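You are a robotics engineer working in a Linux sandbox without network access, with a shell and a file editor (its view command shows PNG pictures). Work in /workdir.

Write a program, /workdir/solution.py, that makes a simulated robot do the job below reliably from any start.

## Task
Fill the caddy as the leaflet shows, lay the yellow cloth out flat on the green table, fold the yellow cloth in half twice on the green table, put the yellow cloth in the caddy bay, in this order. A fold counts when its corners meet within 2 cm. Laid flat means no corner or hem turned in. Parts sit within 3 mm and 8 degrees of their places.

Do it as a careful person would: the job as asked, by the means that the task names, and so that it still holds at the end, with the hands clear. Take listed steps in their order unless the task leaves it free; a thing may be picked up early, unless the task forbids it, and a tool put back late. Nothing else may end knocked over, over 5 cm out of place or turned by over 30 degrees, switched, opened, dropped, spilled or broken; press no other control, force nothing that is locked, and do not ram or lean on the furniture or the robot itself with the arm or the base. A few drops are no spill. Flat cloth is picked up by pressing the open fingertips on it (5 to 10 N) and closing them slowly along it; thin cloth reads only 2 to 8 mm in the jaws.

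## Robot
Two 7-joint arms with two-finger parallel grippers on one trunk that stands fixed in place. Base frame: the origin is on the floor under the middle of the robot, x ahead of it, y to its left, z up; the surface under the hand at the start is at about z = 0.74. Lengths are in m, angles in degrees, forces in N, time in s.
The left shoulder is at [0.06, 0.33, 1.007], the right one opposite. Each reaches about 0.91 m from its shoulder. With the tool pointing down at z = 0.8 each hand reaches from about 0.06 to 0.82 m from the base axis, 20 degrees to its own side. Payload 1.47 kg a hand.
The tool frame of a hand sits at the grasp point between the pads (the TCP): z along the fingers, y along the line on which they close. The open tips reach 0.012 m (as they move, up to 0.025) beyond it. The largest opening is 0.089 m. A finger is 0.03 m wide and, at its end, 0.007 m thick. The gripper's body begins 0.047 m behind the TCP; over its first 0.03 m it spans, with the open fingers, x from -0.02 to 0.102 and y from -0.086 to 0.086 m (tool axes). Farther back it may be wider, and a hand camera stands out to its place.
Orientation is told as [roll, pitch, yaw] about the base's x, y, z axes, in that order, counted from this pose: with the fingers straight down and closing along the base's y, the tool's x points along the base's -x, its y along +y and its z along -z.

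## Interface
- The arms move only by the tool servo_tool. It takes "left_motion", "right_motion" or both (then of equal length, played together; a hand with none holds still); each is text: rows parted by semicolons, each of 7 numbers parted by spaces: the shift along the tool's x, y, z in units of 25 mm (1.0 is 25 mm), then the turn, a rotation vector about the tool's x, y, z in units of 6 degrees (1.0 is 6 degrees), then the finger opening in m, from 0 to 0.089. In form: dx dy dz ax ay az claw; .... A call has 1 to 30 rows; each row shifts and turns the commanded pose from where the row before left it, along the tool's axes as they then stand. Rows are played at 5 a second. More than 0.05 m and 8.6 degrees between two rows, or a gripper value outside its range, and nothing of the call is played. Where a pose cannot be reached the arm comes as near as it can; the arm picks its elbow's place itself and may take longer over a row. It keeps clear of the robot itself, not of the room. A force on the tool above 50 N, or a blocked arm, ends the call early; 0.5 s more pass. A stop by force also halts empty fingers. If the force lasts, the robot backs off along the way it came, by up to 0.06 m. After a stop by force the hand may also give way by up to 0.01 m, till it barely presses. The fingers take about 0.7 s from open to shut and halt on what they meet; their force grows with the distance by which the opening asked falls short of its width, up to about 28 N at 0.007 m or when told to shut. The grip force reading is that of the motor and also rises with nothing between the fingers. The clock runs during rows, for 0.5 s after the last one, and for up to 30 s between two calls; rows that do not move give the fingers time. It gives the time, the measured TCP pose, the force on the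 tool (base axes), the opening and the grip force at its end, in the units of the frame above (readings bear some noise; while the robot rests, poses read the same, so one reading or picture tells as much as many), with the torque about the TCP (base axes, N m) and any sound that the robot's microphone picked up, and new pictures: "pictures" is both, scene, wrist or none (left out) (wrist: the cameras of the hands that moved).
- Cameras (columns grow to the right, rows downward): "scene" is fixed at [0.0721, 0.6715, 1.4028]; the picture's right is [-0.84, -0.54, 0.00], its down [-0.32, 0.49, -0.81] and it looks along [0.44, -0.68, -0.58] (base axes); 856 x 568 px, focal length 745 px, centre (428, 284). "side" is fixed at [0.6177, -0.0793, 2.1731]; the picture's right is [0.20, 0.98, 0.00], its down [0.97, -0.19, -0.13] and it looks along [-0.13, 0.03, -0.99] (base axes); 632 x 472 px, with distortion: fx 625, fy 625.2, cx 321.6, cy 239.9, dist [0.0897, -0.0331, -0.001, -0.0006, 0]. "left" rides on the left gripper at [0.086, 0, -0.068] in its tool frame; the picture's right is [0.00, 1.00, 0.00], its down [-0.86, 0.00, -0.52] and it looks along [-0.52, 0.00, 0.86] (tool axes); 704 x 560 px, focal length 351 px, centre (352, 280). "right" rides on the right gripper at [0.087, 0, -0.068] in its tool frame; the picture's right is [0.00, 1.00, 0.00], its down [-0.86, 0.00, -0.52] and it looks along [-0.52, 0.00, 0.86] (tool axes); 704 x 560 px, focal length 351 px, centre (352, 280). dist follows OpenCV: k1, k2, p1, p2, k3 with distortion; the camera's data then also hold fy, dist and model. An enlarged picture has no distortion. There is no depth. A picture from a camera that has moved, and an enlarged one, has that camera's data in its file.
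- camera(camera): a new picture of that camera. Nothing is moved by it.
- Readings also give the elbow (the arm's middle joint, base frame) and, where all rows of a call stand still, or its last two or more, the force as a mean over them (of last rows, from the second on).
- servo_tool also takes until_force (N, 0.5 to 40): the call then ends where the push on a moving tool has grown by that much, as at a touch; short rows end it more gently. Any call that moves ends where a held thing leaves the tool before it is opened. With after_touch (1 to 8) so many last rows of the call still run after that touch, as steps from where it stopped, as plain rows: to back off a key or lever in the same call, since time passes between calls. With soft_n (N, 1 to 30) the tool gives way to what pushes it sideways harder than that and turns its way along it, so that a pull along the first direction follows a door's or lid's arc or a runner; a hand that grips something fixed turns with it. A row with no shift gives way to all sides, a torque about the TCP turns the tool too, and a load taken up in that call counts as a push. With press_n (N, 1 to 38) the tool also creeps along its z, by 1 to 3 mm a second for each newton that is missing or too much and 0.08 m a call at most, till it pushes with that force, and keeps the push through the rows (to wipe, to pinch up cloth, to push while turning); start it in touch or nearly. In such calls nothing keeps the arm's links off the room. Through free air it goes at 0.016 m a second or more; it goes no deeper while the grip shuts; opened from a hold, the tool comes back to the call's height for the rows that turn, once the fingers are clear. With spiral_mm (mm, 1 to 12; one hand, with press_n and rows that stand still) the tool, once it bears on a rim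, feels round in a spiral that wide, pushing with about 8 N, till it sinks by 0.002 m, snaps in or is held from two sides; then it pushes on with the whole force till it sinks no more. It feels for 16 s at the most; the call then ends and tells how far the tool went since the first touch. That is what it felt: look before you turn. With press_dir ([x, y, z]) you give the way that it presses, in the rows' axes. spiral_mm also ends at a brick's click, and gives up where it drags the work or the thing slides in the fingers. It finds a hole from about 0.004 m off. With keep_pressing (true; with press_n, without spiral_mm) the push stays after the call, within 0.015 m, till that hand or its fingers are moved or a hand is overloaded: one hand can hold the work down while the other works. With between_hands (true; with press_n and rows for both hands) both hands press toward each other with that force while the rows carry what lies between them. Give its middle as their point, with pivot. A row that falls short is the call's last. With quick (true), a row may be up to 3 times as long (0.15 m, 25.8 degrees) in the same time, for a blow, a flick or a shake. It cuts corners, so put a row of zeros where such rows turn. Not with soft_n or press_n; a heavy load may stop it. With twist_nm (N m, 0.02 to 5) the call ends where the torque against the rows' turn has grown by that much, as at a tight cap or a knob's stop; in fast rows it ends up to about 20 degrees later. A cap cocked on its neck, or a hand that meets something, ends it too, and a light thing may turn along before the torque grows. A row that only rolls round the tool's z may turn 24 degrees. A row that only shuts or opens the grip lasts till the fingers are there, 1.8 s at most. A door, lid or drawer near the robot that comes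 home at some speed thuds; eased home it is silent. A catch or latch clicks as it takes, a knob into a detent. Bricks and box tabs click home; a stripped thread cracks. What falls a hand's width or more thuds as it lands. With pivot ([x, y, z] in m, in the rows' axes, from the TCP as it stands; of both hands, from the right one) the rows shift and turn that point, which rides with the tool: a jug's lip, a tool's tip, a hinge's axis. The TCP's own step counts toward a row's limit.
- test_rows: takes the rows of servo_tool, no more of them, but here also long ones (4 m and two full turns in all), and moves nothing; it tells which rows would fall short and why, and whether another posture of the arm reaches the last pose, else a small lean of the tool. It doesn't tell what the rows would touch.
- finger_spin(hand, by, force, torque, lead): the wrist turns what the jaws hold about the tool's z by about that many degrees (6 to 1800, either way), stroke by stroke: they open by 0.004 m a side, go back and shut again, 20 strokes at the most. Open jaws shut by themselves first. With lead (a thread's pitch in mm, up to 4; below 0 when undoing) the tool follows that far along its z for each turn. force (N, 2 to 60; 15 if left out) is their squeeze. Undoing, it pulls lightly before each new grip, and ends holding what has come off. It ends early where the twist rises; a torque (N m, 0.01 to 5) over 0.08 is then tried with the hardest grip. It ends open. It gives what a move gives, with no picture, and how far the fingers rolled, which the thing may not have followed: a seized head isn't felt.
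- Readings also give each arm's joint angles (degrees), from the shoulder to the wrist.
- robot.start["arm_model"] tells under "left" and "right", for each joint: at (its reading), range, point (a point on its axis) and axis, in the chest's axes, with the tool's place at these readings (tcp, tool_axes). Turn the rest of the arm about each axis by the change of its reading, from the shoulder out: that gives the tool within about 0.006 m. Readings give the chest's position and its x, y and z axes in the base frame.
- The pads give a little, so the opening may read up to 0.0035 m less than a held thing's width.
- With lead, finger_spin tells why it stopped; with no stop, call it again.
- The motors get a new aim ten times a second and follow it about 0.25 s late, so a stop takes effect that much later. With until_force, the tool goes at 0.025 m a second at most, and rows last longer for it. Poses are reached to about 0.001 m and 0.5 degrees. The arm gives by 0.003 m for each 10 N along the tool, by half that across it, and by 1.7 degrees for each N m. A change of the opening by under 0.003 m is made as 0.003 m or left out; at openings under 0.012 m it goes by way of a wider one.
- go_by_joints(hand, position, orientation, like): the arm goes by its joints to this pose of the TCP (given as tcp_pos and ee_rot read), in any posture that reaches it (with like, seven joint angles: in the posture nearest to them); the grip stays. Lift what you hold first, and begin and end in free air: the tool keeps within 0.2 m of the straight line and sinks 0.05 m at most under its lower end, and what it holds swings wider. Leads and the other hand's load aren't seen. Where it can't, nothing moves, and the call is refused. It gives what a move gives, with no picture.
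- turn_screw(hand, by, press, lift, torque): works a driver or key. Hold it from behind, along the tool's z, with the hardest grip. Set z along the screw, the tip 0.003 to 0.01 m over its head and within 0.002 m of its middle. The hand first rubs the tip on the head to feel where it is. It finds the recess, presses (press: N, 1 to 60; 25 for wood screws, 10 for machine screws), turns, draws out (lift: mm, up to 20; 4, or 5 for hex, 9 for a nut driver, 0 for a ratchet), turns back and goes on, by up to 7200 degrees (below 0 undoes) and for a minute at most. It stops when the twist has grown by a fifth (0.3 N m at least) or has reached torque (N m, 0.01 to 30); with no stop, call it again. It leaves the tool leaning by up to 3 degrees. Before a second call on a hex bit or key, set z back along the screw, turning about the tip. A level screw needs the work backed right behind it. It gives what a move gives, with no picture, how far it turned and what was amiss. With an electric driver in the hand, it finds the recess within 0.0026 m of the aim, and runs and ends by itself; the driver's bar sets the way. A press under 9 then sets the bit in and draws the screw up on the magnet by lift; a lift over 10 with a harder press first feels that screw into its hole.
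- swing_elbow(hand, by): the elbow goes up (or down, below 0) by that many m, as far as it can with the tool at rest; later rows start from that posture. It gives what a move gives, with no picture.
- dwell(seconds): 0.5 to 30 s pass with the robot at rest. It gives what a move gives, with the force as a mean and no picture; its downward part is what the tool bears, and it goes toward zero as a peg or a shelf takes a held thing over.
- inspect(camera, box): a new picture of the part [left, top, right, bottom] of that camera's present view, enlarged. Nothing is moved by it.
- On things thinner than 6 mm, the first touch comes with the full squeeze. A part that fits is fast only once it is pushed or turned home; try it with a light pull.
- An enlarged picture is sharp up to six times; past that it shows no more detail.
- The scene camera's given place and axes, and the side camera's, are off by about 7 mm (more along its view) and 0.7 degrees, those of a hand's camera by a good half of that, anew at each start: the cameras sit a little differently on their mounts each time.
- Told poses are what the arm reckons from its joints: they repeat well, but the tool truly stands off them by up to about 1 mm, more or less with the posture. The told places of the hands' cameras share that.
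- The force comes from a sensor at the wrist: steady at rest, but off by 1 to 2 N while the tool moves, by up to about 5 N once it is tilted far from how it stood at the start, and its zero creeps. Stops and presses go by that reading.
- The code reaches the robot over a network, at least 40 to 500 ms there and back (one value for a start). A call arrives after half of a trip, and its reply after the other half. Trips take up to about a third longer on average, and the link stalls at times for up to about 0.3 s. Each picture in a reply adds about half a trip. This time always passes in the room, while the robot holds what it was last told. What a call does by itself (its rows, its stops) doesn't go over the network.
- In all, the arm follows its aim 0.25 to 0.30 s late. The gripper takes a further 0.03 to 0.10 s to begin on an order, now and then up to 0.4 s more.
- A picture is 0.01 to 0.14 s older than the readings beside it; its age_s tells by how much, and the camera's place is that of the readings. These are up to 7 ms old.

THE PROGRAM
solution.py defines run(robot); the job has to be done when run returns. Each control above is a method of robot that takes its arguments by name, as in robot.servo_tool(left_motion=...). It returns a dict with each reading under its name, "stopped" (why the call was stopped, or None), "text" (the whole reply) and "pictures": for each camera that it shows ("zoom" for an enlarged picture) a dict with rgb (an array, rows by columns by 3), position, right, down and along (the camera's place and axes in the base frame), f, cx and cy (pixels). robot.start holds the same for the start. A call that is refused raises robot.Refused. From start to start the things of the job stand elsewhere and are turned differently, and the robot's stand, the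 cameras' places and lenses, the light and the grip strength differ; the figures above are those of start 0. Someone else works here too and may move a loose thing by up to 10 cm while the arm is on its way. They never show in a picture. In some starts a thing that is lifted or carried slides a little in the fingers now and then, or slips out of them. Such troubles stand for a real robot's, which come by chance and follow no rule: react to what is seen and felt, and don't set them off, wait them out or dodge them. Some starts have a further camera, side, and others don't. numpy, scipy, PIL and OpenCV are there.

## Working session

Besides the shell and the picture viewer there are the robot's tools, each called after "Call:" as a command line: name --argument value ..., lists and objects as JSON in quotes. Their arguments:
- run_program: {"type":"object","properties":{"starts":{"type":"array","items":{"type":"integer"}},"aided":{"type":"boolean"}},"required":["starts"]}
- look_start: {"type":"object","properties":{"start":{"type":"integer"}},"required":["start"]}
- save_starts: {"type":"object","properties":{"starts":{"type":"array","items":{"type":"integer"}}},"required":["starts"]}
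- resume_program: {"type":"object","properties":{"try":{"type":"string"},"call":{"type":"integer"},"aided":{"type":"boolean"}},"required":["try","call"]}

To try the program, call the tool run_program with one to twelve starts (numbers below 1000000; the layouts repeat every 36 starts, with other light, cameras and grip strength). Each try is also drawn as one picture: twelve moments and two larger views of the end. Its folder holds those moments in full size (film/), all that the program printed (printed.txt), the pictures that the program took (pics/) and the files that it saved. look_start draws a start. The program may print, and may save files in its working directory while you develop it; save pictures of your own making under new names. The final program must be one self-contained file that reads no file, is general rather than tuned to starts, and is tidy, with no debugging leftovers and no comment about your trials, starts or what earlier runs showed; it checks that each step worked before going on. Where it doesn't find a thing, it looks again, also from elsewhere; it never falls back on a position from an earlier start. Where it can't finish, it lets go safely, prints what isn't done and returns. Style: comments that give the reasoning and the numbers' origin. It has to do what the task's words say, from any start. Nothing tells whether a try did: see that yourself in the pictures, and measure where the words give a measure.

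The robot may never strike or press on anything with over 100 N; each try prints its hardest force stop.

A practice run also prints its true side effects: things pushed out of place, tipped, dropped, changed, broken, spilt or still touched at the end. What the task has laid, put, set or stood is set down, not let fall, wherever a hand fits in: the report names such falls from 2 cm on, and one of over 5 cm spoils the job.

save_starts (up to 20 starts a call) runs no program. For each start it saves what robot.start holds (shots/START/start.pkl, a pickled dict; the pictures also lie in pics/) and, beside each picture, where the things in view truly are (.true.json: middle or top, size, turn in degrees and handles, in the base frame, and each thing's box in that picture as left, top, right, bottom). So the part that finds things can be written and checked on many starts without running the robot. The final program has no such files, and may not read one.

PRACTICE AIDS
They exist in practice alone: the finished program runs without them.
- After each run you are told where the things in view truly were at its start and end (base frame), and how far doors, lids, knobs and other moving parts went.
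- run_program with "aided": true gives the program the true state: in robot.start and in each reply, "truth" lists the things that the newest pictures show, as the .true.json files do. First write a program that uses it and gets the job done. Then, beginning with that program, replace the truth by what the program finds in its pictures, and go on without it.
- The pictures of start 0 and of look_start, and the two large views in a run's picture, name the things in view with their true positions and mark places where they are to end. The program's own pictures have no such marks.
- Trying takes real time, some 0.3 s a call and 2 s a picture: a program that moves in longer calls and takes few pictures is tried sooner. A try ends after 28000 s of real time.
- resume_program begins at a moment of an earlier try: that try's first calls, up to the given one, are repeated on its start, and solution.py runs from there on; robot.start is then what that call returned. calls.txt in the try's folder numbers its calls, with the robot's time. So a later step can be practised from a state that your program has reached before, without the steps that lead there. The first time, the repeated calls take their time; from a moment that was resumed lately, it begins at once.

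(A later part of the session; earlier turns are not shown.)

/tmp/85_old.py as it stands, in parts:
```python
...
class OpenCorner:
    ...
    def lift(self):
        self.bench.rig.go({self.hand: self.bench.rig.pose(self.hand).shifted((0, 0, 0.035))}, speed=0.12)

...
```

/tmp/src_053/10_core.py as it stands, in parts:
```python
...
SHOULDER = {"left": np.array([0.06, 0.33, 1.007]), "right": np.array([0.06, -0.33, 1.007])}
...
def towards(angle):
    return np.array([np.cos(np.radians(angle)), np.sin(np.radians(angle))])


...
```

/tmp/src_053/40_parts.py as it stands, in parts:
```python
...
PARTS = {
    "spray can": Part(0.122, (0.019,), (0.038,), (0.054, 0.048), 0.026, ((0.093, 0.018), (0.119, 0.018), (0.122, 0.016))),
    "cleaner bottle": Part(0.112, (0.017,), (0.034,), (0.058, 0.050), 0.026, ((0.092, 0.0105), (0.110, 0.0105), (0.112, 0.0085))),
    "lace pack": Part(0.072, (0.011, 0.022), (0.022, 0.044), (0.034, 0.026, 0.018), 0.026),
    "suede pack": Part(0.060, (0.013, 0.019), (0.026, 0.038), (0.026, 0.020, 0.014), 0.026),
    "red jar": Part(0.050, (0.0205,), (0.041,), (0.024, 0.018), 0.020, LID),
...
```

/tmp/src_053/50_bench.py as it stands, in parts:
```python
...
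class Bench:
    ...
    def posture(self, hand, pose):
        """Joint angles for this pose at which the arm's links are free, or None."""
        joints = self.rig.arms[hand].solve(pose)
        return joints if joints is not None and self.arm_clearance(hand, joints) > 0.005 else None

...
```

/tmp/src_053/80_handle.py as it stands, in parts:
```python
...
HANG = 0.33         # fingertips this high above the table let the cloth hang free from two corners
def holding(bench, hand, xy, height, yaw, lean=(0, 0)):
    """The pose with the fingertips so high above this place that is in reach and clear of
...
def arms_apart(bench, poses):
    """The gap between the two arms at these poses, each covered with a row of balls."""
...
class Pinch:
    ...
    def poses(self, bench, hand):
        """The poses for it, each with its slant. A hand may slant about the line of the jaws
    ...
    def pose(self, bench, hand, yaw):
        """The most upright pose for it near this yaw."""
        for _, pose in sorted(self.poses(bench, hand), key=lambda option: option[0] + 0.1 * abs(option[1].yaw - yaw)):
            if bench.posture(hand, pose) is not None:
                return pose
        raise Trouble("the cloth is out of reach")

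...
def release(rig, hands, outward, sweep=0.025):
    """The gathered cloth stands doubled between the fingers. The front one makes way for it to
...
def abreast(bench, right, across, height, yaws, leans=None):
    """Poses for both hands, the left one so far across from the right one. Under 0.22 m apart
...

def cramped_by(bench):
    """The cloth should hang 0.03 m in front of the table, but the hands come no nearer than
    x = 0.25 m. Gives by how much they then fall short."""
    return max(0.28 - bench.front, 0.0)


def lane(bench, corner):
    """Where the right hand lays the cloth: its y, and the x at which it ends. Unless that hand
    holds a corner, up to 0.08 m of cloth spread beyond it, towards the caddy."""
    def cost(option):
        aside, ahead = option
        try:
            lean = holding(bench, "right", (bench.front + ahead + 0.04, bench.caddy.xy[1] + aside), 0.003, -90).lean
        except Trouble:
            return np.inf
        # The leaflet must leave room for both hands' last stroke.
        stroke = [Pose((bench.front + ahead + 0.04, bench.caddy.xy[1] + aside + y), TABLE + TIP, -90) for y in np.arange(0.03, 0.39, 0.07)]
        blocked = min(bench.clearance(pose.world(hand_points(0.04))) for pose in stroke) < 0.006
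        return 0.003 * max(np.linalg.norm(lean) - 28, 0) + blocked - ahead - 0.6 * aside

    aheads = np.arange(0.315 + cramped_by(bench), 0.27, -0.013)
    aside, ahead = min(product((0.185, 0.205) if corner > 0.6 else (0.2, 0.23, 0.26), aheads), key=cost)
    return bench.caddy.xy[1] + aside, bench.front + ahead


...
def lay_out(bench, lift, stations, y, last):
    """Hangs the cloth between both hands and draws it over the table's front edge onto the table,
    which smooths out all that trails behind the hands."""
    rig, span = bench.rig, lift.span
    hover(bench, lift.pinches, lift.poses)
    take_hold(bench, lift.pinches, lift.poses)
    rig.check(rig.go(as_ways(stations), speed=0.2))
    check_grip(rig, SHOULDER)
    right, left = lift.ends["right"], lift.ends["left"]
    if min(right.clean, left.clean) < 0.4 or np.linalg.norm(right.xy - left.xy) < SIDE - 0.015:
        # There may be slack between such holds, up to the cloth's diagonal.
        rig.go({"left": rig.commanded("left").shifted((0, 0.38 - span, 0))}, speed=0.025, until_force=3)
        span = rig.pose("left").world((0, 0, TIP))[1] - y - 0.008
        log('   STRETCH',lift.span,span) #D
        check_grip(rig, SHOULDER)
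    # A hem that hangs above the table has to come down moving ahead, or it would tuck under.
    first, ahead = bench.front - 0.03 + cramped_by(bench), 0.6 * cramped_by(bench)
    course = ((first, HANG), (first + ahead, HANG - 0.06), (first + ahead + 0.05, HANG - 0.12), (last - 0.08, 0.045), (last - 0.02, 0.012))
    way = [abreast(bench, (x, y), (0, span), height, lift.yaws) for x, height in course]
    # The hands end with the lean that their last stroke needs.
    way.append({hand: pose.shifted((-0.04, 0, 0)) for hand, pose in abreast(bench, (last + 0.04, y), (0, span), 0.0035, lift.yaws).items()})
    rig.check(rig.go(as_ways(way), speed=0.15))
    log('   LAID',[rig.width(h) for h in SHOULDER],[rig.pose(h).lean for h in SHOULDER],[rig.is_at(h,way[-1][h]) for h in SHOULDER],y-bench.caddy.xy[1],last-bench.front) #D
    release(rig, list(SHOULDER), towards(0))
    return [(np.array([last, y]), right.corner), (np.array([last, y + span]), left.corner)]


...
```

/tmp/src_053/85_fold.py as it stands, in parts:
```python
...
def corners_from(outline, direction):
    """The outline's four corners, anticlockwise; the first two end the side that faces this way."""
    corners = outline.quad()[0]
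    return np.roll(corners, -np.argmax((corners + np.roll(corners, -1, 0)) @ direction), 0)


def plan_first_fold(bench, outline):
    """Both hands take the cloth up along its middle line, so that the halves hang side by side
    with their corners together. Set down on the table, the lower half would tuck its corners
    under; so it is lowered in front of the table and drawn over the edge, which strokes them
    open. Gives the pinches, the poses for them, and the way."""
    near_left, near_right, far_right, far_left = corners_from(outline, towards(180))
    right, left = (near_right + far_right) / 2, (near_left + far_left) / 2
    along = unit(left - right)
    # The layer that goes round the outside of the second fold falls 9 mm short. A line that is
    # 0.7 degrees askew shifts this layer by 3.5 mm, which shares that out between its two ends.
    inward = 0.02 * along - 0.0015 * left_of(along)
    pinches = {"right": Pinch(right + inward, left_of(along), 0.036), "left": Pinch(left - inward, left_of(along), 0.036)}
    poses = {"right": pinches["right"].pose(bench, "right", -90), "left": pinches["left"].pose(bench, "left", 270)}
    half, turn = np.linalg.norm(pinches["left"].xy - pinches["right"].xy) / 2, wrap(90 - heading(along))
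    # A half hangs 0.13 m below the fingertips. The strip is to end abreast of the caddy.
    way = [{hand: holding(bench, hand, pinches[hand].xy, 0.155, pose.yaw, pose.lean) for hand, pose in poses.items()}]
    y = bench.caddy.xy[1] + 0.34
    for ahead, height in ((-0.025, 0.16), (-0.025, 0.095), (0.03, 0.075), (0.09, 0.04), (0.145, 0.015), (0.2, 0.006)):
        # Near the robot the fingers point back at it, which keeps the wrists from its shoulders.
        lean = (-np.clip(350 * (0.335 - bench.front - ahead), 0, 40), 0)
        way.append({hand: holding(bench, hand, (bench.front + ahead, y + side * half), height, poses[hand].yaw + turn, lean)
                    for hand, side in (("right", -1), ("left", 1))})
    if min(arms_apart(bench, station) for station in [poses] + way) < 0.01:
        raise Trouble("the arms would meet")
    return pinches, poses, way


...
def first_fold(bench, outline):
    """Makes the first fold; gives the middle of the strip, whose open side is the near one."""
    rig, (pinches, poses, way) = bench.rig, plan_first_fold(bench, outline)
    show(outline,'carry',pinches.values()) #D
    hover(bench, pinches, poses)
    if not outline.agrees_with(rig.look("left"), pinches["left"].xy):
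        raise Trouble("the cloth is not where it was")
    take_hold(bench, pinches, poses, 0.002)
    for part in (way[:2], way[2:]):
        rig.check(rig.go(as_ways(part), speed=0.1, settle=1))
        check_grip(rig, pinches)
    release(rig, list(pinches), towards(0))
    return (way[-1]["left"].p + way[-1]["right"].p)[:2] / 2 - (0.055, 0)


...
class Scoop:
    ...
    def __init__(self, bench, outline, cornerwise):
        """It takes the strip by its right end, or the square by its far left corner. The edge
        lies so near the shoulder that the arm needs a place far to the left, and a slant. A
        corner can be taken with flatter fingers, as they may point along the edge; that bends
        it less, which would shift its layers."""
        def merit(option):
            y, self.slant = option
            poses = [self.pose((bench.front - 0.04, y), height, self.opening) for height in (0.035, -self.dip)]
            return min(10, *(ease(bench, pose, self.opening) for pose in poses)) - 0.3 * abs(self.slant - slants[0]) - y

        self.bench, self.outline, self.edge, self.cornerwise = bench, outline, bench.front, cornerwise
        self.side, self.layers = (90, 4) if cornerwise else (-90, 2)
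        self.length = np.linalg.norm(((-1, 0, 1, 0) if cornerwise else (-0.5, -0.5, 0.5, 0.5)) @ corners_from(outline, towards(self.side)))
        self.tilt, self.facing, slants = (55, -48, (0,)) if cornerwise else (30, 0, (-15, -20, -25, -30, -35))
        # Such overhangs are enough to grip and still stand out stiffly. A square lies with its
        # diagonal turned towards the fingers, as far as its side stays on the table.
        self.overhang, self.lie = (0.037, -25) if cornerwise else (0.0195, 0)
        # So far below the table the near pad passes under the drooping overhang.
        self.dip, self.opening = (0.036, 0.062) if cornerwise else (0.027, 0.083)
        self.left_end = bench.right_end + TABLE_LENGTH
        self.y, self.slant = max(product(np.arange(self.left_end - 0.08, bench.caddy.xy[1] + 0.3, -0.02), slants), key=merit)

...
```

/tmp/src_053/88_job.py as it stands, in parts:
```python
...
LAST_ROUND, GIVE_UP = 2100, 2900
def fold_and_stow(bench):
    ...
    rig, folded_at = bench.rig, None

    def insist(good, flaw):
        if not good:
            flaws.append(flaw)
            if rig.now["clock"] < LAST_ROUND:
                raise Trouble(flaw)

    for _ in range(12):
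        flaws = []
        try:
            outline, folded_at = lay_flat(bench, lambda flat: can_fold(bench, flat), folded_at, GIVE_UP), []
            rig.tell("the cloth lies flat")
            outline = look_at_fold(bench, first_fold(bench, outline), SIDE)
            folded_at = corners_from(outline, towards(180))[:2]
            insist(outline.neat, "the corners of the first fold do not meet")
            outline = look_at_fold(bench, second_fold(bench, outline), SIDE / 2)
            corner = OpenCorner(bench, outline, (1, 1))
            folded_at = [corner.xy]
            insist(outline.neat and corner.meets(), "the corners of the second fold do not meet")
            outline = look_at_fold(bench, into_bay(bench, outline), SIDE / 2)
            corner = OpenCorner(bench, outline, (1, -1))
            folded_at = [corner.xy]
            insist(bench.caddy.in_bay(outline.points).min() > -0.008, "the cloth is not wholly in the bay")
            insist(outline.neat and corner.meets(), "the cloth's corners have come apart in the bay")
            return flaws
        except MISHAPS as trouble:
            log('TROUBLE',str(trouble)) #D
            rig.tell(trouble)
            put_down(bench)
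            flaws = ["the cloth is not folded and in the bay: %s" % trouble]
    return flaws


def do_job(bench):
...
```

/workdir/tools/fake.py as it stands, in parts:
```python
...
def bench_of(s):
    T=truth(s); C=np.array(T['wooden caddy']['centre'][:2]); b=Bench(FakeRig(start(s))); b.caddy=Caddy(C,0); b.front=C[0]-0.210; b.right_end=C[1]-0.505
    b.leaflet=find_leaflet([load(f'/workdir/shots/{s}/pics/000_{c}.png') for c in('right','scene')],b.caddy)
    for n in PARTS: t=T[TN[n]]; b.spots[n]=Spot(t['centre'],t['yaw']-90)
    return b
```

```bash
cd /workdir; cat src/dbg.py exp6.py exp7.py tools/build.sh tools/final.sh tools/fake.py src/layouts.py
```

```text
# ---- debugging layer
import os, json
LOG=open('log.txt','w')
def log(*a):
    LOG.write(' '.join(('%.4f'%x if isinstance(x,float) else np.array2string(x,precision=4,suppress_small=True,max_line_width=200) if isinstance(x,np.ndarray) else str(x)) for x in a)+'\n'); LOG.flush()
class Spy:
    def __init__(s,robot): s.r=robot; s.start=robot.start; s.Refused=robot.Refused; s.n=0; s.truth={}; s.clock=0; s.limit=1e9; s.take(robot.start)
    def take(s,r):
        for t in r.get('truth',[]): s.truth[t['name']]=t
        s.clock=r.get('clock',s.clock)
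    def __getattr__(s,name):
        f=getattr(s.r,name)
        def g(**k):
            if s.clock>s.limit: raise TimeoutError()
            r=f(**k); s.n+=1; s.take(r)
            hs=[h for h in('left','right') if h+'_motion' in k or k.get('hand')==h]
            o=' '.join('%s=%s'%(a,b) for a,b in k.items() if not a.endswith('_motion'))
            if name!='test_rows':
                log('  #%d %.1f %s %s'%(s.n,s.clock,name[:6],o),*['%s n%d p%s r%s F%s w%.4f g%.0f j7=%.0f e%s'%(h[0],k.get(h+'_motion','').count(';')+1,r[h+'_tcp_pos'],r[h+'_ee_rot'],r[h+'_contact_force'],r[h+'_grip_width'],r[h+'_grasp_force'],r[h+'_joint angles'][6],np.round(r[h+'_elbow'],2)) for h in hs if h+'_tcp_pos' in r],*(['STOP',r['stopped']] if r.get('stopped') else []),
                    *[l for l in r['text'].split('\n') if ('short' in l or 'sound' in l or 'heard' in l) and name=='servo_tool'])
            return r
        return g
SPY=None
def cloth_truth():
    c=SPY.truth.get('yellow cloth') if SPY else None
    return (np.array(c['own_corners']),c['lies_open']) if c else (None,None)
NS=[0]
def save(name,img):
    NS[0]+=1; cv2.imwrite('d%02d_%s.jpg'%(NS[0],name),np.ascontiguousarray(img[...,::-1]))
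TN={'black jar':'black cream jar','brown jar':'brown cream jar','red jar':'red cream jar','dauber':'round dauber','cleaner bottle':'small cleaner bottle','spray can':'proofing spray can','suede pack':'suede rubber pack','lace pack':'lace pack'}
def err(name,p):
    t=SPY.truth.get(TN[name])
    if not t: return '%.4f,%.4f'%tuple(p.xy)
    return '(%.1f,%.1f%s)'%(*(1000*(p.xy-t['centre'][:2])),',%.1f'%wrap(p.angle+90-t['yaw'],180) if PARTS[name].box else '')
def inhand(name,grasp,bench):
    t=SPY.truth.get(TN[name])
    if not t: return ''
    ps=bench.rig.pose('right'); s=Spot(t['centre'],0,t['centre'][2]-PARTS[name].height/2)
    return 'off%s tilt%s yaw%s'%(np.round(1000*(ps.p-grasp.pose(s,ps.yaw).p),1),t.get('tilt'),t['yaw'])
def show(o,name,pinches=(),marks=()):
    c=SPY.truth['wooden caddy']['centre'][:2]+np.array([-0.25,0.06]) if name[:3]!='bay' else SPY.truth['wooden caddy']['centre'][:2]+np.array([-0.25,-0.3])
    im=np.clip(o.view.from_above(o.view.image,c,(0.48,0.62),o.z)*1.3,0,255).astype(np.uint8); px=lambda q:tuple(int(v) for v in((np.array(q[:2])-c)*1000)[::-1])
    for v in o.vertices: cv2.circle(im,px(v.xy),3,(0,0,255),-1); cv2.putText(im,'%.0f'%(v.clean*10),px(v.xy-0.02*v.inward),0,0.7,(0,0,255),2)
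    tc,op=cloth_truth()
    if tc is not None:
        for q in tc: cv2.circle(im,px(q),7,(255,0,0),2)
        cv2.putText(im,'%.2f A%.4f'%(op,o.area),(5,470),0,0.9,(255,255,255),2)
    for m,col in zip(pinches,((255,0,255),(0,255,255))):
        u=m.across; v=left_of(u)
        for sg in(-1,1): cv2.line(im,px(m.xy+sg*u*m.opening/2-v*0.015),px(m.xy+sg*u*m.opening/2+v*0.015),col,3)
    save(name,im)
def cloth_bench(robot):
    """bench for cloth-only experiments"""
    rig=Rig(robot); bench=Bench(rig)
    for n in PARTS: t=SPY.truth[TN[n]]; bench.spots[n]=Spot(t['centre'],t['yaw']-90); bench.trust[n]=1
    views=search_caddy(bench)[1:]; bench.leaflet=find_leaflet(views,bench.caddy)
    C=np.array(SPY.truth['wooden caddy']['centre'][:2]); bench.front=C[0]-0.210; bench.right_end=C[1]-0.505
    park(bench,'right'); views=calibrate(bench,'left'); bench.leaflet=find_leaflet(views,bench.caddy) or bench.leaflet
    bench.stowed=set(PARTS); bench.spots={}
    return bench
def gaps(o,tag):
    TAG[0]=tag
    import pickle; NS[0]+=1; v=o.view
    pickle.dump(dict(rgb=v.rgb,origin=v.origin,axes=v.axes,lens=v.lens,points=o.points,z=o.z,quad=o.quad()[0],truth=cloth_truth()[0],tag=tag),open('t%02d_%s.pkl'%(NS[0],tag),'wb'))
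    q,st=o.quad(); c=cloth_truth()[0]; iu=np.triu_indices(4,1)
    d=np.linalg.norm(c[:,None]-c,axis=2)[iu]; d2=np.linalg.norm(c[:,None,:2]-c[:,:2],axis=2)[iu]; k=np.argsort(d); k=k[:2] if tag=='F1' else k[-1:]
    log('STATE',tag,o.area,st,o.whole,np.linalg.norm(q-np.roll(q,1,0),axis=1),'3d',d[k],'2d',d2[k],c.round(3).tolist()); print(tag,'/'.join('%.0f'%(1000*x) for x in d[k]),'(%.0f)'%(1000*d2[k].max()),end=' ')
def runno(): return int(os.path.basename(os.getcwd()).split('_')[0]) if os.path.basename(os.getcwd())[:3].isdigit() else -1
def snap(bench,tag,at,half=110):
    """zoomed scene picture round a place + truth"""
    r=bench.rig.robot
    if not hasattr(snap,'v'): snap.v=View(r.camera(camera='scene')['pictures']['scene'])
    u,v=snap.v.pixel(np.array(at)); H,W=snap.v.rgb.shape[:2]; u=np.clip(u,half*1.29,W-half*1.29); v=np.clip(v,half,H-half)
    p=r.inspect(camera='scene',box=[int(u-half*1.29),int(v-half),int(u+half*1.29),int(v+half)])['pictures']
    save(tag,np.clip(list(p.values())[0]['rgb']*1.4,0,255).astype(np.uint8))
def observer(bench,cam,target):
    """right hand so that its camera stands at cam and looks at target"""
    d=unit(np.array(target)-cam); az=heading(d); off=np.degrees(np.arccos(-d[2]))
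    p=Pose((0,0),0,az if az<0 else az-360,(off-31.2)*towards(az)); p=p.shifted(np.array(cam)-p.world(CAMERA))
    return p
def watch(bench,tag,hand='right'):
    v=bench.rig.look(hand); save(tag,v.rgb[::-1,::-1] if v.axes[2,1]>0 else v.rgb); log('  C',tag,G(cloth_truth()[0]),cloth_truth()[0].round(3).tolist(),'w',bench.rig.width('left'))
def G(c): iu=np.triu_indices(4,1); return '%.0f(%.0f)'%(1000*np.linalg.norm(c[:,None]-c,axis=2)[iu].max(),1000*np.linalg.norm(c[:,None,:2]-c[:,:2],axis=2)[iu].max())
TAG=['']
def keep(view,k):
    import pickle; NS[0]+=1
    pickle.dump(dict(rgb=view.rgb,origin=view.origin,axes=view.axes,lens=view.lens,xy=k.xy,back=k.back,aside=k.aside,truth=cloth_truth()[0],tag=TAG[0],hand=k.hand),open('k%02d_%s.pkl'%(NS[0],TAG[0]),'wb'))
ZOOM=False
def zoom(rig,tag,hand='left'):
    rig=getattr(rig,'rig',rig); p=rig.robot.inspect(camera=hand,box=[212,215,492,430])['pictures']; save(tag+'_'+hand[0],list(p.values())[0]['rgb']); log('  C',tag,cloth_truth()[0].round(3).tolist(),'w',rig.width(hand))
def state(o,tag=''):
    log('STATE',o.area,cloth_truth()[1],o.whole,o.quad()[1],o.is_flat(),tag,cloth_truth()[0].round(3).tolist()); print(tag+'%.0f'%(100*cloth_truth()[1]),end=' ')

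def run(robot):
    global SPY
    SPY=robot=Spy(robot); SPY.limit=720
    try:
        bench=cloth_bench(robot)
        print(fold_and_stow(bench),'DONE %.0f'%SPY.clock)
        look_at_fold(bench,bench.caddy.world(BAY_MIDDLE),SIDE/2)
    except TimeoutError: print('time')

def run(robot):
    global SPY
    SPY=robot=Spy(robot); SPY.limit=1150
    try:
        bench=Bench(Rig(robot))
        print(do_job(bench),'DONE %.0f'%SPY.clock)
    except TimeoutError: print('time')
#!/bin/bash
cd /workdir; cat src/[1-8]*.py src/dbg.py src/layouts.py $1 > solution.py; python3 -c "import ast;ast.parse(open('solution.py').read())"
#!/bin/bash
cd /workdir; cat src/[1-8]*.py | grep -v '#D$' > $1; python3 tools/names.py $1 x
# kinematic stand-in for planning checks
exec(open('/workdir/tools/seg.py').read())
def err(*a): pass
def log(*a): pass
class R:
    class Refused(Exception): pass
    def __init__(s,st): s.start=st
class FakeRig(Rig):
    def __init__(s,st):
        s.W={h:WIDE for h in SHOULDER}; Rig.__init__(s,R(st)); s.P={h:Rig.pose(s,h) for h in SHOULDER}; s.n=0; s.W={h:WIDE for h in SHOULDER}
    def pose(s,h): return s.P[h]
    def width(s,h): return s.W[h]
    def commanded(s,h): return s.P[h]
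    def swing(s,h,p,j): s.P[h]=p; s.now[h+'_joint angles']=j; s.n+=1
    def go(s,ways,grip=None,**k):
        for h,w in ways.items():
            s.P[h]=w[-1] if isinstance(w,list) else w
            if grip is not None: s.W[h]=s.asked[h]=grip
    def look(s,h): return None
def bench_of(s):
    T=truth(s); C=np.array(T['wooden caddy']['centre'][:2]); b=Bench(FakeRig(start(s))); b.caddy=Caddy(C,0); b.front=C[0]-0.210; b.right_end=C[1]-0.505
    b.leaflet=find_leaflet([load(f'/workdir/shots/{s}/pics/000_{c}.png') for c in('right','scene')],b.caddy)
    for n in PARTS: t=T[TN[n]]; b.spots[n]=Spot(t['centre'],t['yaw']-90)
    return b
LAYOUTS=[[0.624, -0.269], [0.573, -0.269], [0.367, -0.265], [0.785, -0.209], [0.709, -0.33], [0.695, -0.332], [0.418, -0.271], [0.753, -0.417], [0.507, -0.466], [0.748, -0.237], [0.67, -0.421], [0.655, -0.211], [0.804, -0.425], [0.675, -0.354], [0.661, -0.271], [0.695, -0.181], [0.62, -0.311], [0.503, -0.243], [0.702, -0.314], [0.434, -0.427], [0.56, -0.352], [0.358, -0.338], [0.585, -0.49], [0.834, -0.165], [0.789, -0.265], [0.727, -0.51], [0.693, -0.201], [0.569, -0.316], [0.617, -0.188], [0.779, -0.397], [0.619, -0.278], [0.489, -0.364], [0.839, -0.334], [0.526, -0.316], [0.675, -0.253], [0.671, -0.326]]

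def layout():
    c=np.array(SPY.truth['black cream jar']['centre'][:2]); return int(np.argmin(np.linalg.norm(np.array(LAYOUTS)-c,axis=1)))
```

```bash
cd /workdir; cat /tmp/stage.py; cat /tmp/curl4.py; python3 /tmp/curl4.py | head -100
```

```text
import glob,re,numpy as np
for lg in sorted(glob.glob('runs/049*/log.txt')+glob.glob('runs/05[012]*/log.txt')):
    row=''
    for l in open(lg):
        if '[[' not in l or not(l.startswith('STATE') or l.startswith('  C ')): continue
        c=np.array(eval(l[l.index('[['):l.index(']]')+2])); w=l.split()
        if ' i [[' in l:
            m=c.mean(0); ix={n:int(np.argmax((c-m)[:,:2]@d)) for n,d in dict(A=(-1,-1),B=(1,-1),C=(-1,1),D=(1,1)).items()}
            if 'F2' in row: print(row)
            row=lg[5:-8].replace('_start','/').ljust(7)+' curlB%2.0f D%2.0f'%tuple(1000*(c[ix[n],2]-.741) for n in 'BD'); seen=set()
        elif row and w[1] in('F1','F2','BAY','before','shut','laid'):
            d=lambda a,b:1000*(c[ix[a]]-c[ix[b]])
            if w[1]=='F1': row+=' F1 D-C %+.0f,%+.0f B-A %+.0f,%+.0f'%(-d('D','C')[0],d('D','C')[1],-d('B','A')[0],-d('B','A')[1])
            elif w[1] in('F2','BAY'):
                if w[1] in seen: continue
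                seen.add(w[1]); f=(lambda v:'%+.0f,%+.0f'%(v[1],v[0])) if w[1]=='F2' else (lambda v:'%+.0f,%+.0f'%(v[0],-v[1]))
                row+=' |%s D %s A %s B %s|'%(w[1],f(d('D','C')),f(d('A','C')),f(d('B','C')))
            else: row+=' %s%.0f'%(w[1][0],np.linalg.norm(d('D','C')))
    if 'F2' in row: print(row)
import glob,re,numpy as np
iu=np.triu_indices(4,1)
for lg in sorted(glob.glob('runs/049*/log.txt')+glob.glob('runs/05*/log.txt')):
    row=''
    for l in open(lg):
        if l.startswith('STATE') and '[[' in l:
            c=np.array(eval(l[l.index('[['):])); w=l.split()
            if ' i [[' in l:
                m=c.mean(0); idx={n:int(np.argmax((c-m)[:,:2]@d)) for n,d in dict(A=(-1,-1),B=(1,-1),C=(-1,1),D=(1,1)).items()}
                if 'F2' in row: print(row)
                row=lg[5:-8].replace('_start','/').ljust(7)+' BACD '+' '.join('%2.0f'%(1000*(c[idx[n],2]-.741)) for n in 'BACD')
            elif w[1] in('F2','BAY') and row:
                d3=1000*np.linalg.norm(c[:,None]-c,axis=2)[iu].max(); d2=1000*np.linalg.norm(c[:,None,:2]-c[:,:2],axis=2)[iu].max()
                row+=' | %s %2.0f(%2.0f) z '%(w[1],d3,d2)+' '.join('%2.0f'%(1000*(c[idx[n],2]-(.741 if w[1]=='F2' else .747))) for n in 'BACD')
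        if l.startswith('   LACK') and row and lg[5:8]>'049' and '[' not in l: row+=' M%.0f'%(1000*float(l.split()[-1].strip(']')))
    if 'F2' in row: print(row)
049/1   BACD  0  6  1  0 | F2 12(12) z  6  3  3  2 | F2 11(11) z  5  3  3  2
049/14  BACD  6  0  8 10 | F2 20(20) z 10  1  3  0 | F2 21(21) z  8  0  2  0 | BAY 20(18) z 19 13 14  0 | BAY 18(18) z 13  7  9  0
049/16  BACD  1 11  1 12 | F2 92(92) z  3  1  4  0
049/18  BACD  8  0  0  4 | F2 17(13) z 15  8  2  0 | F2 16(11) z 14  7  2  0 | BAY 21(17) z 13 10  3  0 | BAY 21(17) z 13  9  3  0
049/2   BACD  0  0  7 10 | F2 15(15) z 11  8  7  0 | F2 14(14) z  9  6  5  0 | BAY 20(17) z 10  8  6  0 | BAY 19(17) z  9  7  5  0
049/21  BACD  0  1  3  0 | F2 219(219) z -11  4  4  2
049/22  BACD 15  0  0  0 | F2 24(24) z 13  0  1  0 | F2 25(25) z 12  0  1  0
049/28  BACD  0  2  1 11 | F2 15(14) z  6  0  2  0 | F2 16(15) z  6  0  2  0 | BAY 22(22) z  6  4  3  0 | BAY 22(22) z  5  3  2  0
049/29  BACD 11  0  0  5 | F2 25(16) z 23 21  2  0 | F2 24(24) z 16 17  2  0 | BAY 30(24) z 18 19  2  1 | BAY 31(24) z 19 15  1  0
049/6   BACD  7  9  0 11 | F2 18(14) z 16  0  2  0 | F2 16(13) z 13  0  2  0 | BAY 17(10) z 17  4  2  0 | BAY 13( 9) z 13  3  2  0
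050/14  BACD  0  0  0  3 | F2 18(18) z  6  2  2  0 M6 | BAY 14(14) z  6  5  3  0 M10 | BAY 14(14) z  6  4  3  0
050/16  BACD  4  0  4  0 | F2 19(18) z 10  5  1  1 M0
050/20  BACD  7  0  0  4 | F2 19(13) z 15 12  1  0 M0 | BAY 17( 4) z 17 14  2  0 M7 | BAY 15( 4) z 15 12  1  0
050/21  BACD  1  0  0  1 | F2 16(16) z  9  6  3  1 M7 | BAY 23(16) z 22 20 17  2 M8 | BAY 17(15) z 12 10  9  1
050/22  BACD 13  1  0  3 | F2 20(20) z 14  1  1  0 M0 | BAY 16(15) z 15  7  3  0
050/25  BACD  0  1  6  2 | F2 18(18) z  6  0  2  0 M10 | BAY 17(16) z 12  8  7  3 M14
050/29  BACD 12  2  0 24 | F2 25(14) z 21  6  2  0 M0 | BAY 28(12) z 27 15 13  0
050/31  BACD  1  0  2  0 | F2 20(19) z 11  6  2  1 M9
050/32  BACD  0  0  0 16 | F2 18(17) z  7  6  1  0 M0 | BAY 28( 9) z 27 26 20  0
050/5   BACD  0  0  1 10 | F2 24(24) z  0  0  2  0 M0
051/37  BACD 14  2  6  4 | F2  8( 6) z  9  6  6  4 M0 | BAY 12(10) z 12  8  7  4 M7
051/39  BACD  5  0  2  8 | F2 15(13) z 15  6  5  0 M10 | BAY 21(15) z 15  8  5  0 M12
051/43  BACD  9  1  0  1 | F2 23(10) z 21  8  2  0 M0 | BAY 22( 8) z 21  9  2  0 M7
051/46  BACD  0  0  4  8 | F2 10( 5) z  9  8  6  0 M0 | BAY 21(10) z 19 17 17  0 M6
051/48  BACD  7  0  5 19 | F2 16( 4) z 16  4  2  0 M0 | BAY 26(12) z 23 15 15  0 M8
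051/58  BACD 15  0  0  2 | F2 18(13) z 15  4  2  0 M0 | BAY 27(17) z 21 10  3  0 M14
051/60  BACD 10  0  0  8 | F2 23(22) z 18  8  2  0 M14
051/65  BACD  1  0  0 10 | F2 17(14) z 11 14  1  0 M14 | BAY 26(24) z 11 15  2  0 M22
051/69  BACD 10  0  0  0 | F2 20(10) z 19 10  2  0 M0 | BAY 17( 7) z 18 10  2  2 M0
051/71  BACD  0  1  0 10 | F2  9( 5) z  8  3  2  0 M0 | BAY 18(16) z 10  5  2  0 M6
052/48  BACD  0  0  9  9 | F2  9( 8) z  6  4  1  0 M0 | BAY 13(11) z  7  8  7  0 M8 | BAY 13(11) z  7  7  7  0
```

```bash
cd /workdir; python3 /tmp/stage.py | head -150
```

```text
049/1   curlB 0 D 0 F1 D-C -0,+6 B-A +7,-3 F1 D-C +1,+7 B-A +6,-2 s7 l5 |F2 D +0,+6 A -8,+9 B -3,-1| s5
049/14  curlB 6 D10 F1 D-C +1,-2 B-A -0,+3 F1 D-C -0,-1 B-A -0,+3 s10 l5 |F2 D -1,-2 A -5,+18 B -1,+10| s8 l6 |BAY D -1,+8 A -6,+17 B -2,+1|
049/16  curlB 1 D12 F1 D-C +1,+2 B-A +5,+2 F1 D-C +1,+4 B-A +4,-0 s7 l8 |F2 D +0,+3 A -4,+5 B +15,-85|
049/18  curlB 8 D 4 F1 D-C -2,+4 B-A -1,-3 F1 D-C -2,+5 B-A -0,-3 s6 l5 |F2 D -1,+4 A +3,+9 B +0,-4| s4 l3 |BAY D +0,+4 A +2,+2 B +2,-13|
049/2   curlB 0 D10 F1 D-C -0,+8 B-A +1,-2 F1 D-C -0,+8 B-A -1,-4 s11 l12 |F2 D -1,+6 A +0,+12 B +0,-3| s5 l7 |BAY D -3,+8 A +1,+5 B +0,-9|
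049/21  curlB 0 D 0 F1 D-C +3,+2 B-A -1,+1 F1 D-C +3,+2 B-A -2,+1 s5 l5 |F2 D +2,+2 A -3,+7 B +32,-209|
049/22  curlB15 D 0 F1 D-C -1,+0 B-A -1,+2 F1 D-C -1,+2 B-A -1,+2 s3 l3 |F2 D +0,+2 A -1,+24 B -3,+20|
049/28  curlB 0 D11 F1 D-C +1,+3 B-A -1,-1 F1 D-C +2,+3 B-A -0,-0 s7 l6 |F2 D +1,+2 A +1,+9 B +2,-5| s2 l1 |BAY D +0,-1 A -1,+5 B +3,-17|
049/29  curlB11 D 5 F1 D-C -1,+6 B-A -0,-3 F1 D-C -1,+6 B-A -0,-4 s5 l5 |F2 D -1,+5 A -3,+11 B -4,-5| s3 l5 |BAY D -2,+9 A -2,+6 B -5,-15|
049/6   curlB 7 D11 F1 D-C -0,-2 B-A -2,+4 F1 D-C -0,-2 B-A -1,+4 s3 l3 |F2 D +0,-2 A -1,+12 B -4,+6| s6 l5 |BAY D -1,-3 A -1,+4 B -1,-6|
050/14  curlB 0 D 3 F1 D-C -1,+4 B-A -1,-2 b6 s6 l4 |F2 D +0,+2 A -1,+18 B -3,+10| b5 s2 |BAY D -4,+8 A -2,+14 B -1,+2|
050/16  curlB 4 D 0 F1 D-C +1,-4 B-A +1,+6 b4 s4 l5 |F2 D +1,-4 A +1,+14 B +1,+13|
050/20  curlB 7 D 4 F1 D-C -1,-2 B-A -0,+5 b2 s2 l2 |F2 D +0,-1 A -3,+12 B -2,+10| b2 s5 |BAY D +0,+1 A -2,+4 B -1,-0|
050/21  curlB 1 D 1 F1 D-C -2,+3 B-A -1,-4 b4 s4 l4 |F2 D -1,+3 A +1,+16 B -1,+10| b4 s2 |BAY D -2,+16 A -1,+12 B -2,+4|
050/22  curlB13 D 3 F1 D-C -2,+1 B-A -3,-0 b3 s3 l2 |F2 D -1,+1 A -2,+20 B -7,+14| b4 s4 |BAY D -3,+3 A -6,+14 B -9,+3|
050/25  curlB 0 D 2 F1 D-C -3,+10 B-A -2,-4 b12 s12 l11 |F2 D -3,+6 A +1,+18 B +0,+8| b8 s5 |BAY D -5,+9 A -2,+14 B +0,-2|
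050/29  curlB12 D24 F1 D-C -0,-2 B-A +1,+6 b3 s3 l3 |F2 D +0,-2 A -2,+10 B -7,+10| b13 s20 |BAY D -7,-9 A -4,-1 B -11,-4|
050/31  curlB 1 D 0 F1 D-C -1,+0 B-A -4,-0 b2 s2 l2 |F2 D -1,+1 A +3,+19 B -1,+9|
050/32  curlB 0 D16 F1 D-C +13,-7 B-A -3,+9 b16 s16 l17 |F2 D +14,-9 A +12,+6 B +8,+7| b22 s25 |BAY D -2,-8 A +6,-7 B +4,-6|
050/5   curlB 0 D10 F1 D-C -1,+1 B-A +1,-0 b3 s3 l3 |F2 D +1,+1 A -3,+24 B +0,+18|
051/37  curlB14 D 4 F1 D-C -1,-2 B-A -0,+6 b5 s5 l4 |F2 D +0,-2 A -2,+3 B -1,+4| b12 s19 |BAY D +0,-1 A +4,-6 B +4,-9|
051/39  curlB 5 D 8 F1 D-C -0,+5 B-A -1,-3 b7 s7 l6 |F2 D +0,+4 A +1,+13 B -2,+1| b12 s2 |BAY D -2,+6 A +0,+4 B -1,-9|
051/43  curlB 9 D 1 F1 D-C -1,+0 B-A -1,+4 b2 s2 l2 |F2 D -1,+0 A -3,+9 B -7,+7| b2 s4 |BAY D +2,-1 A -2,+2 B -4,-6|
051/46  curlB 0 D 8 F1 D-C -2,-1 B-A -1,+8 b7 s7 l8 |F2 D -1,-1 A +0,+0 B -2,+4| b14 s20 |BAY D -8,-3 A +0,-3 B +2,-4|
051/48  curlB 7 D19 F1 D-C +1,+2 B-A +2,+5 b9 s9 l8 |F2 D +0,+1 A -2,+4 B -1,+1| b24 s22 |BAY D -10,-3 A +2,-3 B +1,-8|
051/58  curlB15 D 2 F1 D-C -1,+0 B-A -2,+2 b2 s2 l2 |F2 D +0,+0 A -1,+13 B -7,+8| b4 s5 |BAY D +1,+1 A -5,+2 B -11,-11|
051/60  curlB10 D 8 F1 D-C -0,+4 B-A +1,-0 b5 s4 b4 s5 l4 |F2 D -1,+3 A -6,+21 B -11,+13|
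051/65  curlB 1 D10 F1 D-C -1,+6 B-A +5,-7 b6 s6 l5 |F2 D -2,+5 A -3,+6 B +0,-8| b7 s6 |BAY D -2,+5 A -4,-5 B +3,-18|
051/69  curlB10 D 0 F1 D-C -2,+0 B-A -0,+1 b2 s2 l3 |F2 D -1,+0 A -1,+10 B -4,+5| b2 s5 |BAY D -2,+3 A +3,+1 B +1,-3|
051/71  curlB 0 D10 F1 D-C -0,-3 B-A +2,+7 b4 s4 l3 |F2 D +0,-2 A -5,+0 B -1,+1| b9 s20 |BAY D -11,-11 A -2,-4 B +3,-7|
052/48  curlB 0 D 9 F1 D-C -1,+5 B-A -2,+1 b15 s15 l13 |F2 D -2,+1 A +0,+8 B -2,+5| b7 s6 |BAY D -2,+1 A +3,-2 B +2,-9|
```

```bash
cd /workdir; python3 - <<'E'
import re
p='src/85_fold.py'; s=open(p).read()
a=s.index('def plan_first_fold'); b=s.index('    near_left, near_right')
s=s[:a]+'''def plan_first_fold(bench, outline):
    """Both hands take the cloth up along its middle line, so that the halves hang side by side
    with their corners together, and lay it down coming towards the robot. The far corners, which
    keep a curl from being held last, then lie on top, and the second fold shuts them in. Gives
    the pinches, the poses for them, and the way."""
'''+s[b:]
a=s.index('    # A half hangs 0.13 m below'); b=s.index('    if min(arms_apart(bench, station) for station in [poses]')
s=s[:a]+'''    way = [{hand: holding(bench, hand, pinches[hand].xy, 0.155, pose.yaw, pose.lean) for hand, pose in poses.items()}]
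    # A half hangs 0.13 m below the fingertips. Its hem has to touch down at so shallow an angle
    # that it trails, or it would tuck under. The strip is to end abreast of the caddy.
    x, y = max(bench.front + 0.05, 0.32), bench.caddy.xy[1] + 0.34
    for ahead, height in ((0.23, 0.145), (0.14, 0.12), (0.085, 0.085), (0.04, 0.035), (0, 0.006)):
        way.append({hand: holding(bench, hand, (x + ahead, y + side * half), height, poses[hand].yaw + turn)
                    for hand, side in (("right", -1), ("left", 1))})
'''+s[b:]
s=s.replace('gives the middle of the strip, whose open side is the near one.','gives the middle of the strip, whose open side is the far one.')
s=s.replace('''    release(rig, list(pinches), towards(0))
    return (way[-1]["left"].p + way[-1]["right"].p)[:2] / 2 - (0.055, 0)''','''    release(rig, list(pinches), towards(180))
    return (way[-1]["left"].p + way[-1]["right"].p)[:2] / 2 + (0.055, 0)''')
s=s.replace('It takes the strip by its right end,','It takes the strip by its left end,')
s=s.replace('self.side, self.layers = (90, 4) if cornerwise else (-90, 2)','self.side, self.layers = 90, 4 if cornerwise else 2')
open(p,'w').write(s)

p='src/88_job.py'; s=open(p).read()
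s=s.replace('folded_at = corners_from(outline, towards(180))[:2]','folded_at = corners_from(outline, towards(0))[:2]')
s=s.replace('''    for _ in range(12):
        flaws = []''','''    for _ in range(12):
        flaws = []''')
s=s.replace('''            flaws = ["the cloth is not folded and in the bay: %s" % trouble]
''','''            flaws = ["the cloth is not folded and in the bay: %s" % trouble]
            if rig.now["clock"] > GIVE_UP:
                break
''')
open(p,'w').write(s)

p='src/80_handle.py'; s=open(p).read()
a=s.index('def cramped_by'); b=s.index('def lane(')
s=s[:a]+s[b:]
s=s.replace('aheads = np.arange(0.315 + cramped_by(bench), 0.27, -0.013)','aheads = np.arange(0.315, 0.27, -0.013)')
a=s.index('    # A hem that hangs above the table has to come down'); b=s.index('    # The hands end with the lean')
s=s[:a]+'''    first = bench.front - 0.03
    course = ((first, HANG), (first, HANG - 0.06), (first + 0.05, HANG - 0.12), (last - 0.08, 0.045), (last - 0.02, 0.012))
    # Nearer than x = 0.26 m the fingers point back at the robot, which keeps the wrists from its shoulders.
    way = [abreast(bench, (x, y), (0, span), height, lift.yaws, dict.fromkeys(SHOULDER, np.array([min(450 * (x - 0.26), 0), 0])))
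           for x, height in course]
'''+s[b:]
open(p,'w').write(s)
E
cat tools/seg.py | head -30
cat > /tmp/chk.py <<'E'
exec(open('/workdir/tools/fake.py').read())
for L in range(36):
    b=bench_of(L); b.stowed=set(PARTS); b.spots={}
    cy=b.caddy.xy[1]; row='%2d front %.3f cy %+.2f leaf %s '%(L,b.front,cy,b.leaflet and np.round(b.leaflet.xy-b.caddy.xy,2))
    # lay out
    y,last=lane(b,1); first=b.front-0.03; bad=[]
    for span in (0.2,0.27,0.35):
      for yl in (90,270):
        for x,h in ((first,HANG),(first,HANG-.06),(first+.05,HANG-.12)):
            try:
                P=abreast(b,(x,y),(0,span),h,{'right':-90,'left':yl},dict.fromkeys(SHOULDER,np.array([min(450*(x-0.26),0),0])))
                J={k:b.posture(k,p) for k,p in P.items()}
                for k,j in J.items():
                    if j is None: bad.append((k[0],span,yl,round(h,2)))
                    elif j[3]>160 or abs(j[4])>80: bad.append((k[0],span,yl,round(h,2),j[3].round(),j[4].round()))
            except Trouble: bad.append(('T',span,yl,h))
    row+=str(bad[:3])
    # first fold
    x,y=max(b.front+0.05,0.32),cy+0.34; out=[]
    for ahead,h in ((0.23,0.145),(0.14,0.12),(0,0.006),(-0.04,0.006),(-0.04,0.06)):
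        try:
            P={k:holding(b,k,(x+ahead,y+s*0.1275),h,yaw) for k,s,yaw in(('right',-1,-90),('left',1,270))}
            J={k:b.posture(k,p) for k,p in P.items()}
            out.append('%s/%s a%.0f'%(*('%.0f:%s'%(np.linalg.norm(P[k].lean),'X' if J[k] is None else '%.0f'%J[k][3]) for k in P),1000*max(-1,arms_apart(b,P))))
        except Trouble: out.append('T')
    print(row,out)
E
python3 /tmp/chk.py
```

```text
import sys,json,glob,time; sys.path.insert(0,'/workdir/tools')
for f in sorted(glob.glob('/workdir/src/[1-8]*.py')): exec(open(f).read())
from mont import mont
from tr import *
np.set_printoptions(precision=4,suppress=True,linewidth=170)
def load(png,**k):
    p=json.load(open(png[:-4]+'.json')); p['rgb']=cv2.imread(png)[...,::-1].copy(); return View(p,**k)
TN={'black jar':'black cream jar','brown jar':'brown cream jar','red jar':'red cream jar','dauber':'round dauber','cleaner bottle':'small cleaner bottle','spray can':'proofing spray can','suede pack':'suede rubber pack','lace pack':'lace pack'}
import re
def shots_of(run):
    """[(call number, camera, png, following log lines)]"""
    L=open(f'{run}/log.txt').read().split('\n'); P=[p for p in sorted(glob.glob(f'{run}/pics/*.png'),key=lambda p:int(p.split('/')[-1].split('_')[0])) if '/000_' not in p]
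    out=[]
    for i,l in enumerate(L):
        m=re.match(r'\s+#(\d+) \S+ (camera|inspec) camera=(\w+)',l)
        if m:
            j=i+1
            while j<len(L) and not L[j].startswith('  #'): j+=1
            out.append((int(m.group(1)),m.group(3),P[len(out)] if len(out)<len(P) else None,L[i+1:j]))
    return out
 0 front 0.270 cy -0.06 leaf [ 0.22 -0.02] [] ['4:63/0:117 a73', '0:82/0:137 a68', '0:110/0:169 a68', '0:114/0:X a-1000', '0:113/0:174 a68']
 1 front 0.220 cy +0.09 leaf [0.23 0.04] [] ['24:52/0:106 a107', '12:53/0:126 a87', '0:64/0:155 a68', '0:71/0:160 a68', '0:69/0:159 a62']
 2 front 0.320 cy -0.01 leaf [0.21 0.04] [] ['16:56/0:102 a90', '4:61/0:125 a73', '0:91/0:157 a68', '0:96/0:164 a68', '0:95/0:162 a68']
 3 front 0.320 cy +0.04 leaf [0.21 0.05] [] ['24:56/0:98 a104', '12:61/0:121 a86', '0:75/0:152 a68', '0:82/0:159 a68', '0:80/0:157 a68']
 4 front 0.270 cy -0.06 leaf [0.26 0.01] [] ['4:63/0:116 a73', '0:82/0:137 a68', '0:110/0:169 a68', '0:114/0:X a-1000', '0:113/0:174 a68']
 5 front 0.370 cy -0.06 leaf [ 0.24 -0.01] [] ['16:53/0:91 a88', '4:62/0:116 a73', '0:95/0:150 a68', '0:102/0:158 a68', '0:100/0:156 a68']
 6 front 0.320 cy -0.06 leaf [0.21 0.01] [] ['8:53/0:104 a78', '0:69/0:127 a68', '0:103/0:160 a68', '0:109/0:167 a68', '0:108/0:165 a68']
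 7 front 0.370 cy -0.06 leaf [ 0.23 -0.04] [] ['16:53/0:91 a88', '4:62/0:116 a73', '0:95/0:150 a68', '0:102/0:158 a68', '0:100/0:156 a68']
 8 front 0.320 cy -0.11 leaf [ 0.26 -0.04] [] ['4:61/0:106 a72', '0:83/0:128 a68', '0:114/0:161 a68', '0:119/0:169 a68', '0:118/0:167 a68']
 9 front 0.370 cy -0.06 leaf [0.26 0.07] [] ['16:53/0:91 a88', '4:62/0:116 a73', '0:95/0:150 a68', '0:102/0:158 a68', '0:100/0:156 a68']
10 front 0.320 cy -0.11 leaf [0.22 0.04] [] ['4:61/0:106 a72', '0:83/0:128 a68', '0:114/0:161 a68', '0:119/0:169 a68', '0:118/0:167 a68']
11 front 0.320 cy -0.01 leaf [0.25 0.01] [] ['16:56/0:102 a90', '4:61/0:125 a73', '0:90/0:157 a68', '0:96/0:164 a68', '0:95/0:162 a68']
12 front 0.320 cy -0.11 leaf [ 0.22 -0.04] [] ['4:61/0:106 a72', '0:83/0:128 a68', '0:114/0:161 a68', '0:119/0:169 a68', '0:118/0:167 a68']
13 front 0.320 cy -0.01 leaf [ 0.23 -0.09] [] ['16:56/0:102 a90', '4:61/0:125 a73', '0:90/0:157 a68', '0:96/0:164 a68', '0:95/0:162 a68']
14 front 0.320 cy -0.01 leaf [ 0.25 -0.  ] [] ['16:56/0:102 a90', '4:61/0:125 a73', '0:90/0:157 a68', '0:96/0:164 a68', '0:95/0:162 a68']
15 front 0.320 cy -0.01 leaf [0.23 0.  ] [] ['16:56/0:102 a90', '4:61/0:125 a73', '0:91/0:157 a68', '0:96/0:164 a68', '0:95/0:162 a68']
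16 front 0.220 cy -0.01 leaf [ 0.24 -0.01] [] ['8:53/0:114 a79', '0:66/0:135 a68', '0:98/0:166 a68', '0:102/0:172 a68', '0:101/0:170 a68']
17 front 0.270 cy -0.06 leaf [ 0.25 -0.09] [] ['4:63/0:116 a73', '0:82/0:137 a68', '0:110/0:169 a68', '0:114/0:X a-1000', '0:113/0:174 a68']
18 front 0.370 cy -0.11 leaf [ 0.24 -0.01] [] ['12:60/0:92 a82', '0:69/0:117 a68', '0:106/0:152 a68', '0:112/0:159 a68', '0:111/0:158 a68']
19 front 0.320 cy -0.06 leaf [ 0.24 -0.01] [] ['8:53/0:104 a78', '0:69/0:127 a68', '0:103/0:160 a68', '0:109/0:167 a68', '0:108/0:165 a68']
20 front 0.320 cy -0.16 leaf [0.26 0.05] [] ['0:66/0:106 a68', '0:94/0:128 a68', '0:124/0:161 a68', '0:129/0:169 a68', '0:128/0:167 a68']
21 front 0.270 cy -0.16 leaf [0.21 0.1 ] [] ['0:82/0:118 a68', '0:104/0:139 a68', '0:130/0:171 a68', '0:135/0:X a-1000', '0:134/0:X a-1000']
22 front 0.420 cy -0.31 leaf [ 0.24 -0.03] [] ['0:56/0:65 a68', '0:92/0:98 a68', '0:128/0:134 a68', '0:136/0:142 a68', '0:135/0:141 a68']
23 front 0.320 cy +0.04 leaf [0.25 0.07] [] ['24:56/0:98 a104', '12:61/0:121 a86', '0:75/0:152 a68', '0:82/0:159 a68', '0:80/0:157 a68']
24 front 0.320 cy +0.04 leaf [ 0.25 -0.01] [] ['24:56/0:98 a104', '12:61/0:121 a86', '0:75/0:152 a68', '0:82/0:159 a68', '0:80/0:157 a68']
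25 front 0.370 cy -0.16 leaf [0.19 0.04] [] ['4:54/0:92 a72', '0:81/0:117 a68', '0:116/0:152 a68', '0:122/0:160 a68', '0:121/0:158 a68']
26 front 0.320 cy -0.01 leaf [ 0.22 -0.08] [] ['16:56/0:102 a90', '4:61/0:125 a73', '0:90/0:157 a68', '0:96/0:164 a68', '0:95/0:162 a68']
27 front 0.270 cy -0.06 leaf [ 0.25 -0.07] [] ['4:63/0:116 a73', '0:82/0:137 a68', '0:110/0:169 a68', '0:114/0:X a-1000', '0:113/0:174 a68']
28 front 0.270 cy -0.01 leaf [0.21 0.11] [] ['8:53/0:114 a79', '0:66/0:135 a68', '0:98/0:166 a68', '0:102/0:172 a68', '0:101/0:170 a68']
29 front 0.320 cy -0.21 leaf [0.2  0.08] [] ['0:77/0:105 a68', '0:103/0:127 a68', '0:132/0:160 a68', '0:138/0:167 a68', '0:136/0:166 a68']
30 front 0.270 cy -0.06 leaf [ 0.22 -0.04] [] ['4:63/0:116 a73', '0:82/0:137 a68', '0:110/0:169 a68', '0:114/0:X a-1000', '0:113/0:174 a68']
31 front 0.420 cy -0.06 leaf [0.21 0.06] [] ['28:61/0:73 a104', '8:51/0:104 a78', '0:85/0:140 a68', '0:93/0:148 a68', '0:92/0:147 a68']
32 front 0.420 cy -0.01 leaf [ 0.23 -0.01] [] ['32:52/0:70 a112', '16:54/0:101 a90', '0:70/0:137 a68', '0:79/0:145 a68', '0:78/0:144 a68']
33 front 0.320 cy -0.01 leaf [0.28 0.05] [] ['16:56/0:102 a90', '4:61/0:125 a73', '0:91/0:157 a68', '0:96/0:164 a68', '0:95/0:162 a68']
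34 front 0.370 cy -0.01 leaf [ 0.25 -0.08] [] ['24:55/0:88 a101', '8:52/0:114 a79', '0:81/0:147 a68', '0:89/0:155 a68', '0:88/0:153 a68']
35 front 0.220 cy -0.01 leaf [ 0.26 -0.05] [] ['8:54/0:114 a79', '0:67/0:135 a68', '0:98/0:166 a68', '0:102/0:172 a68', '0:101/0:170 a68']
```

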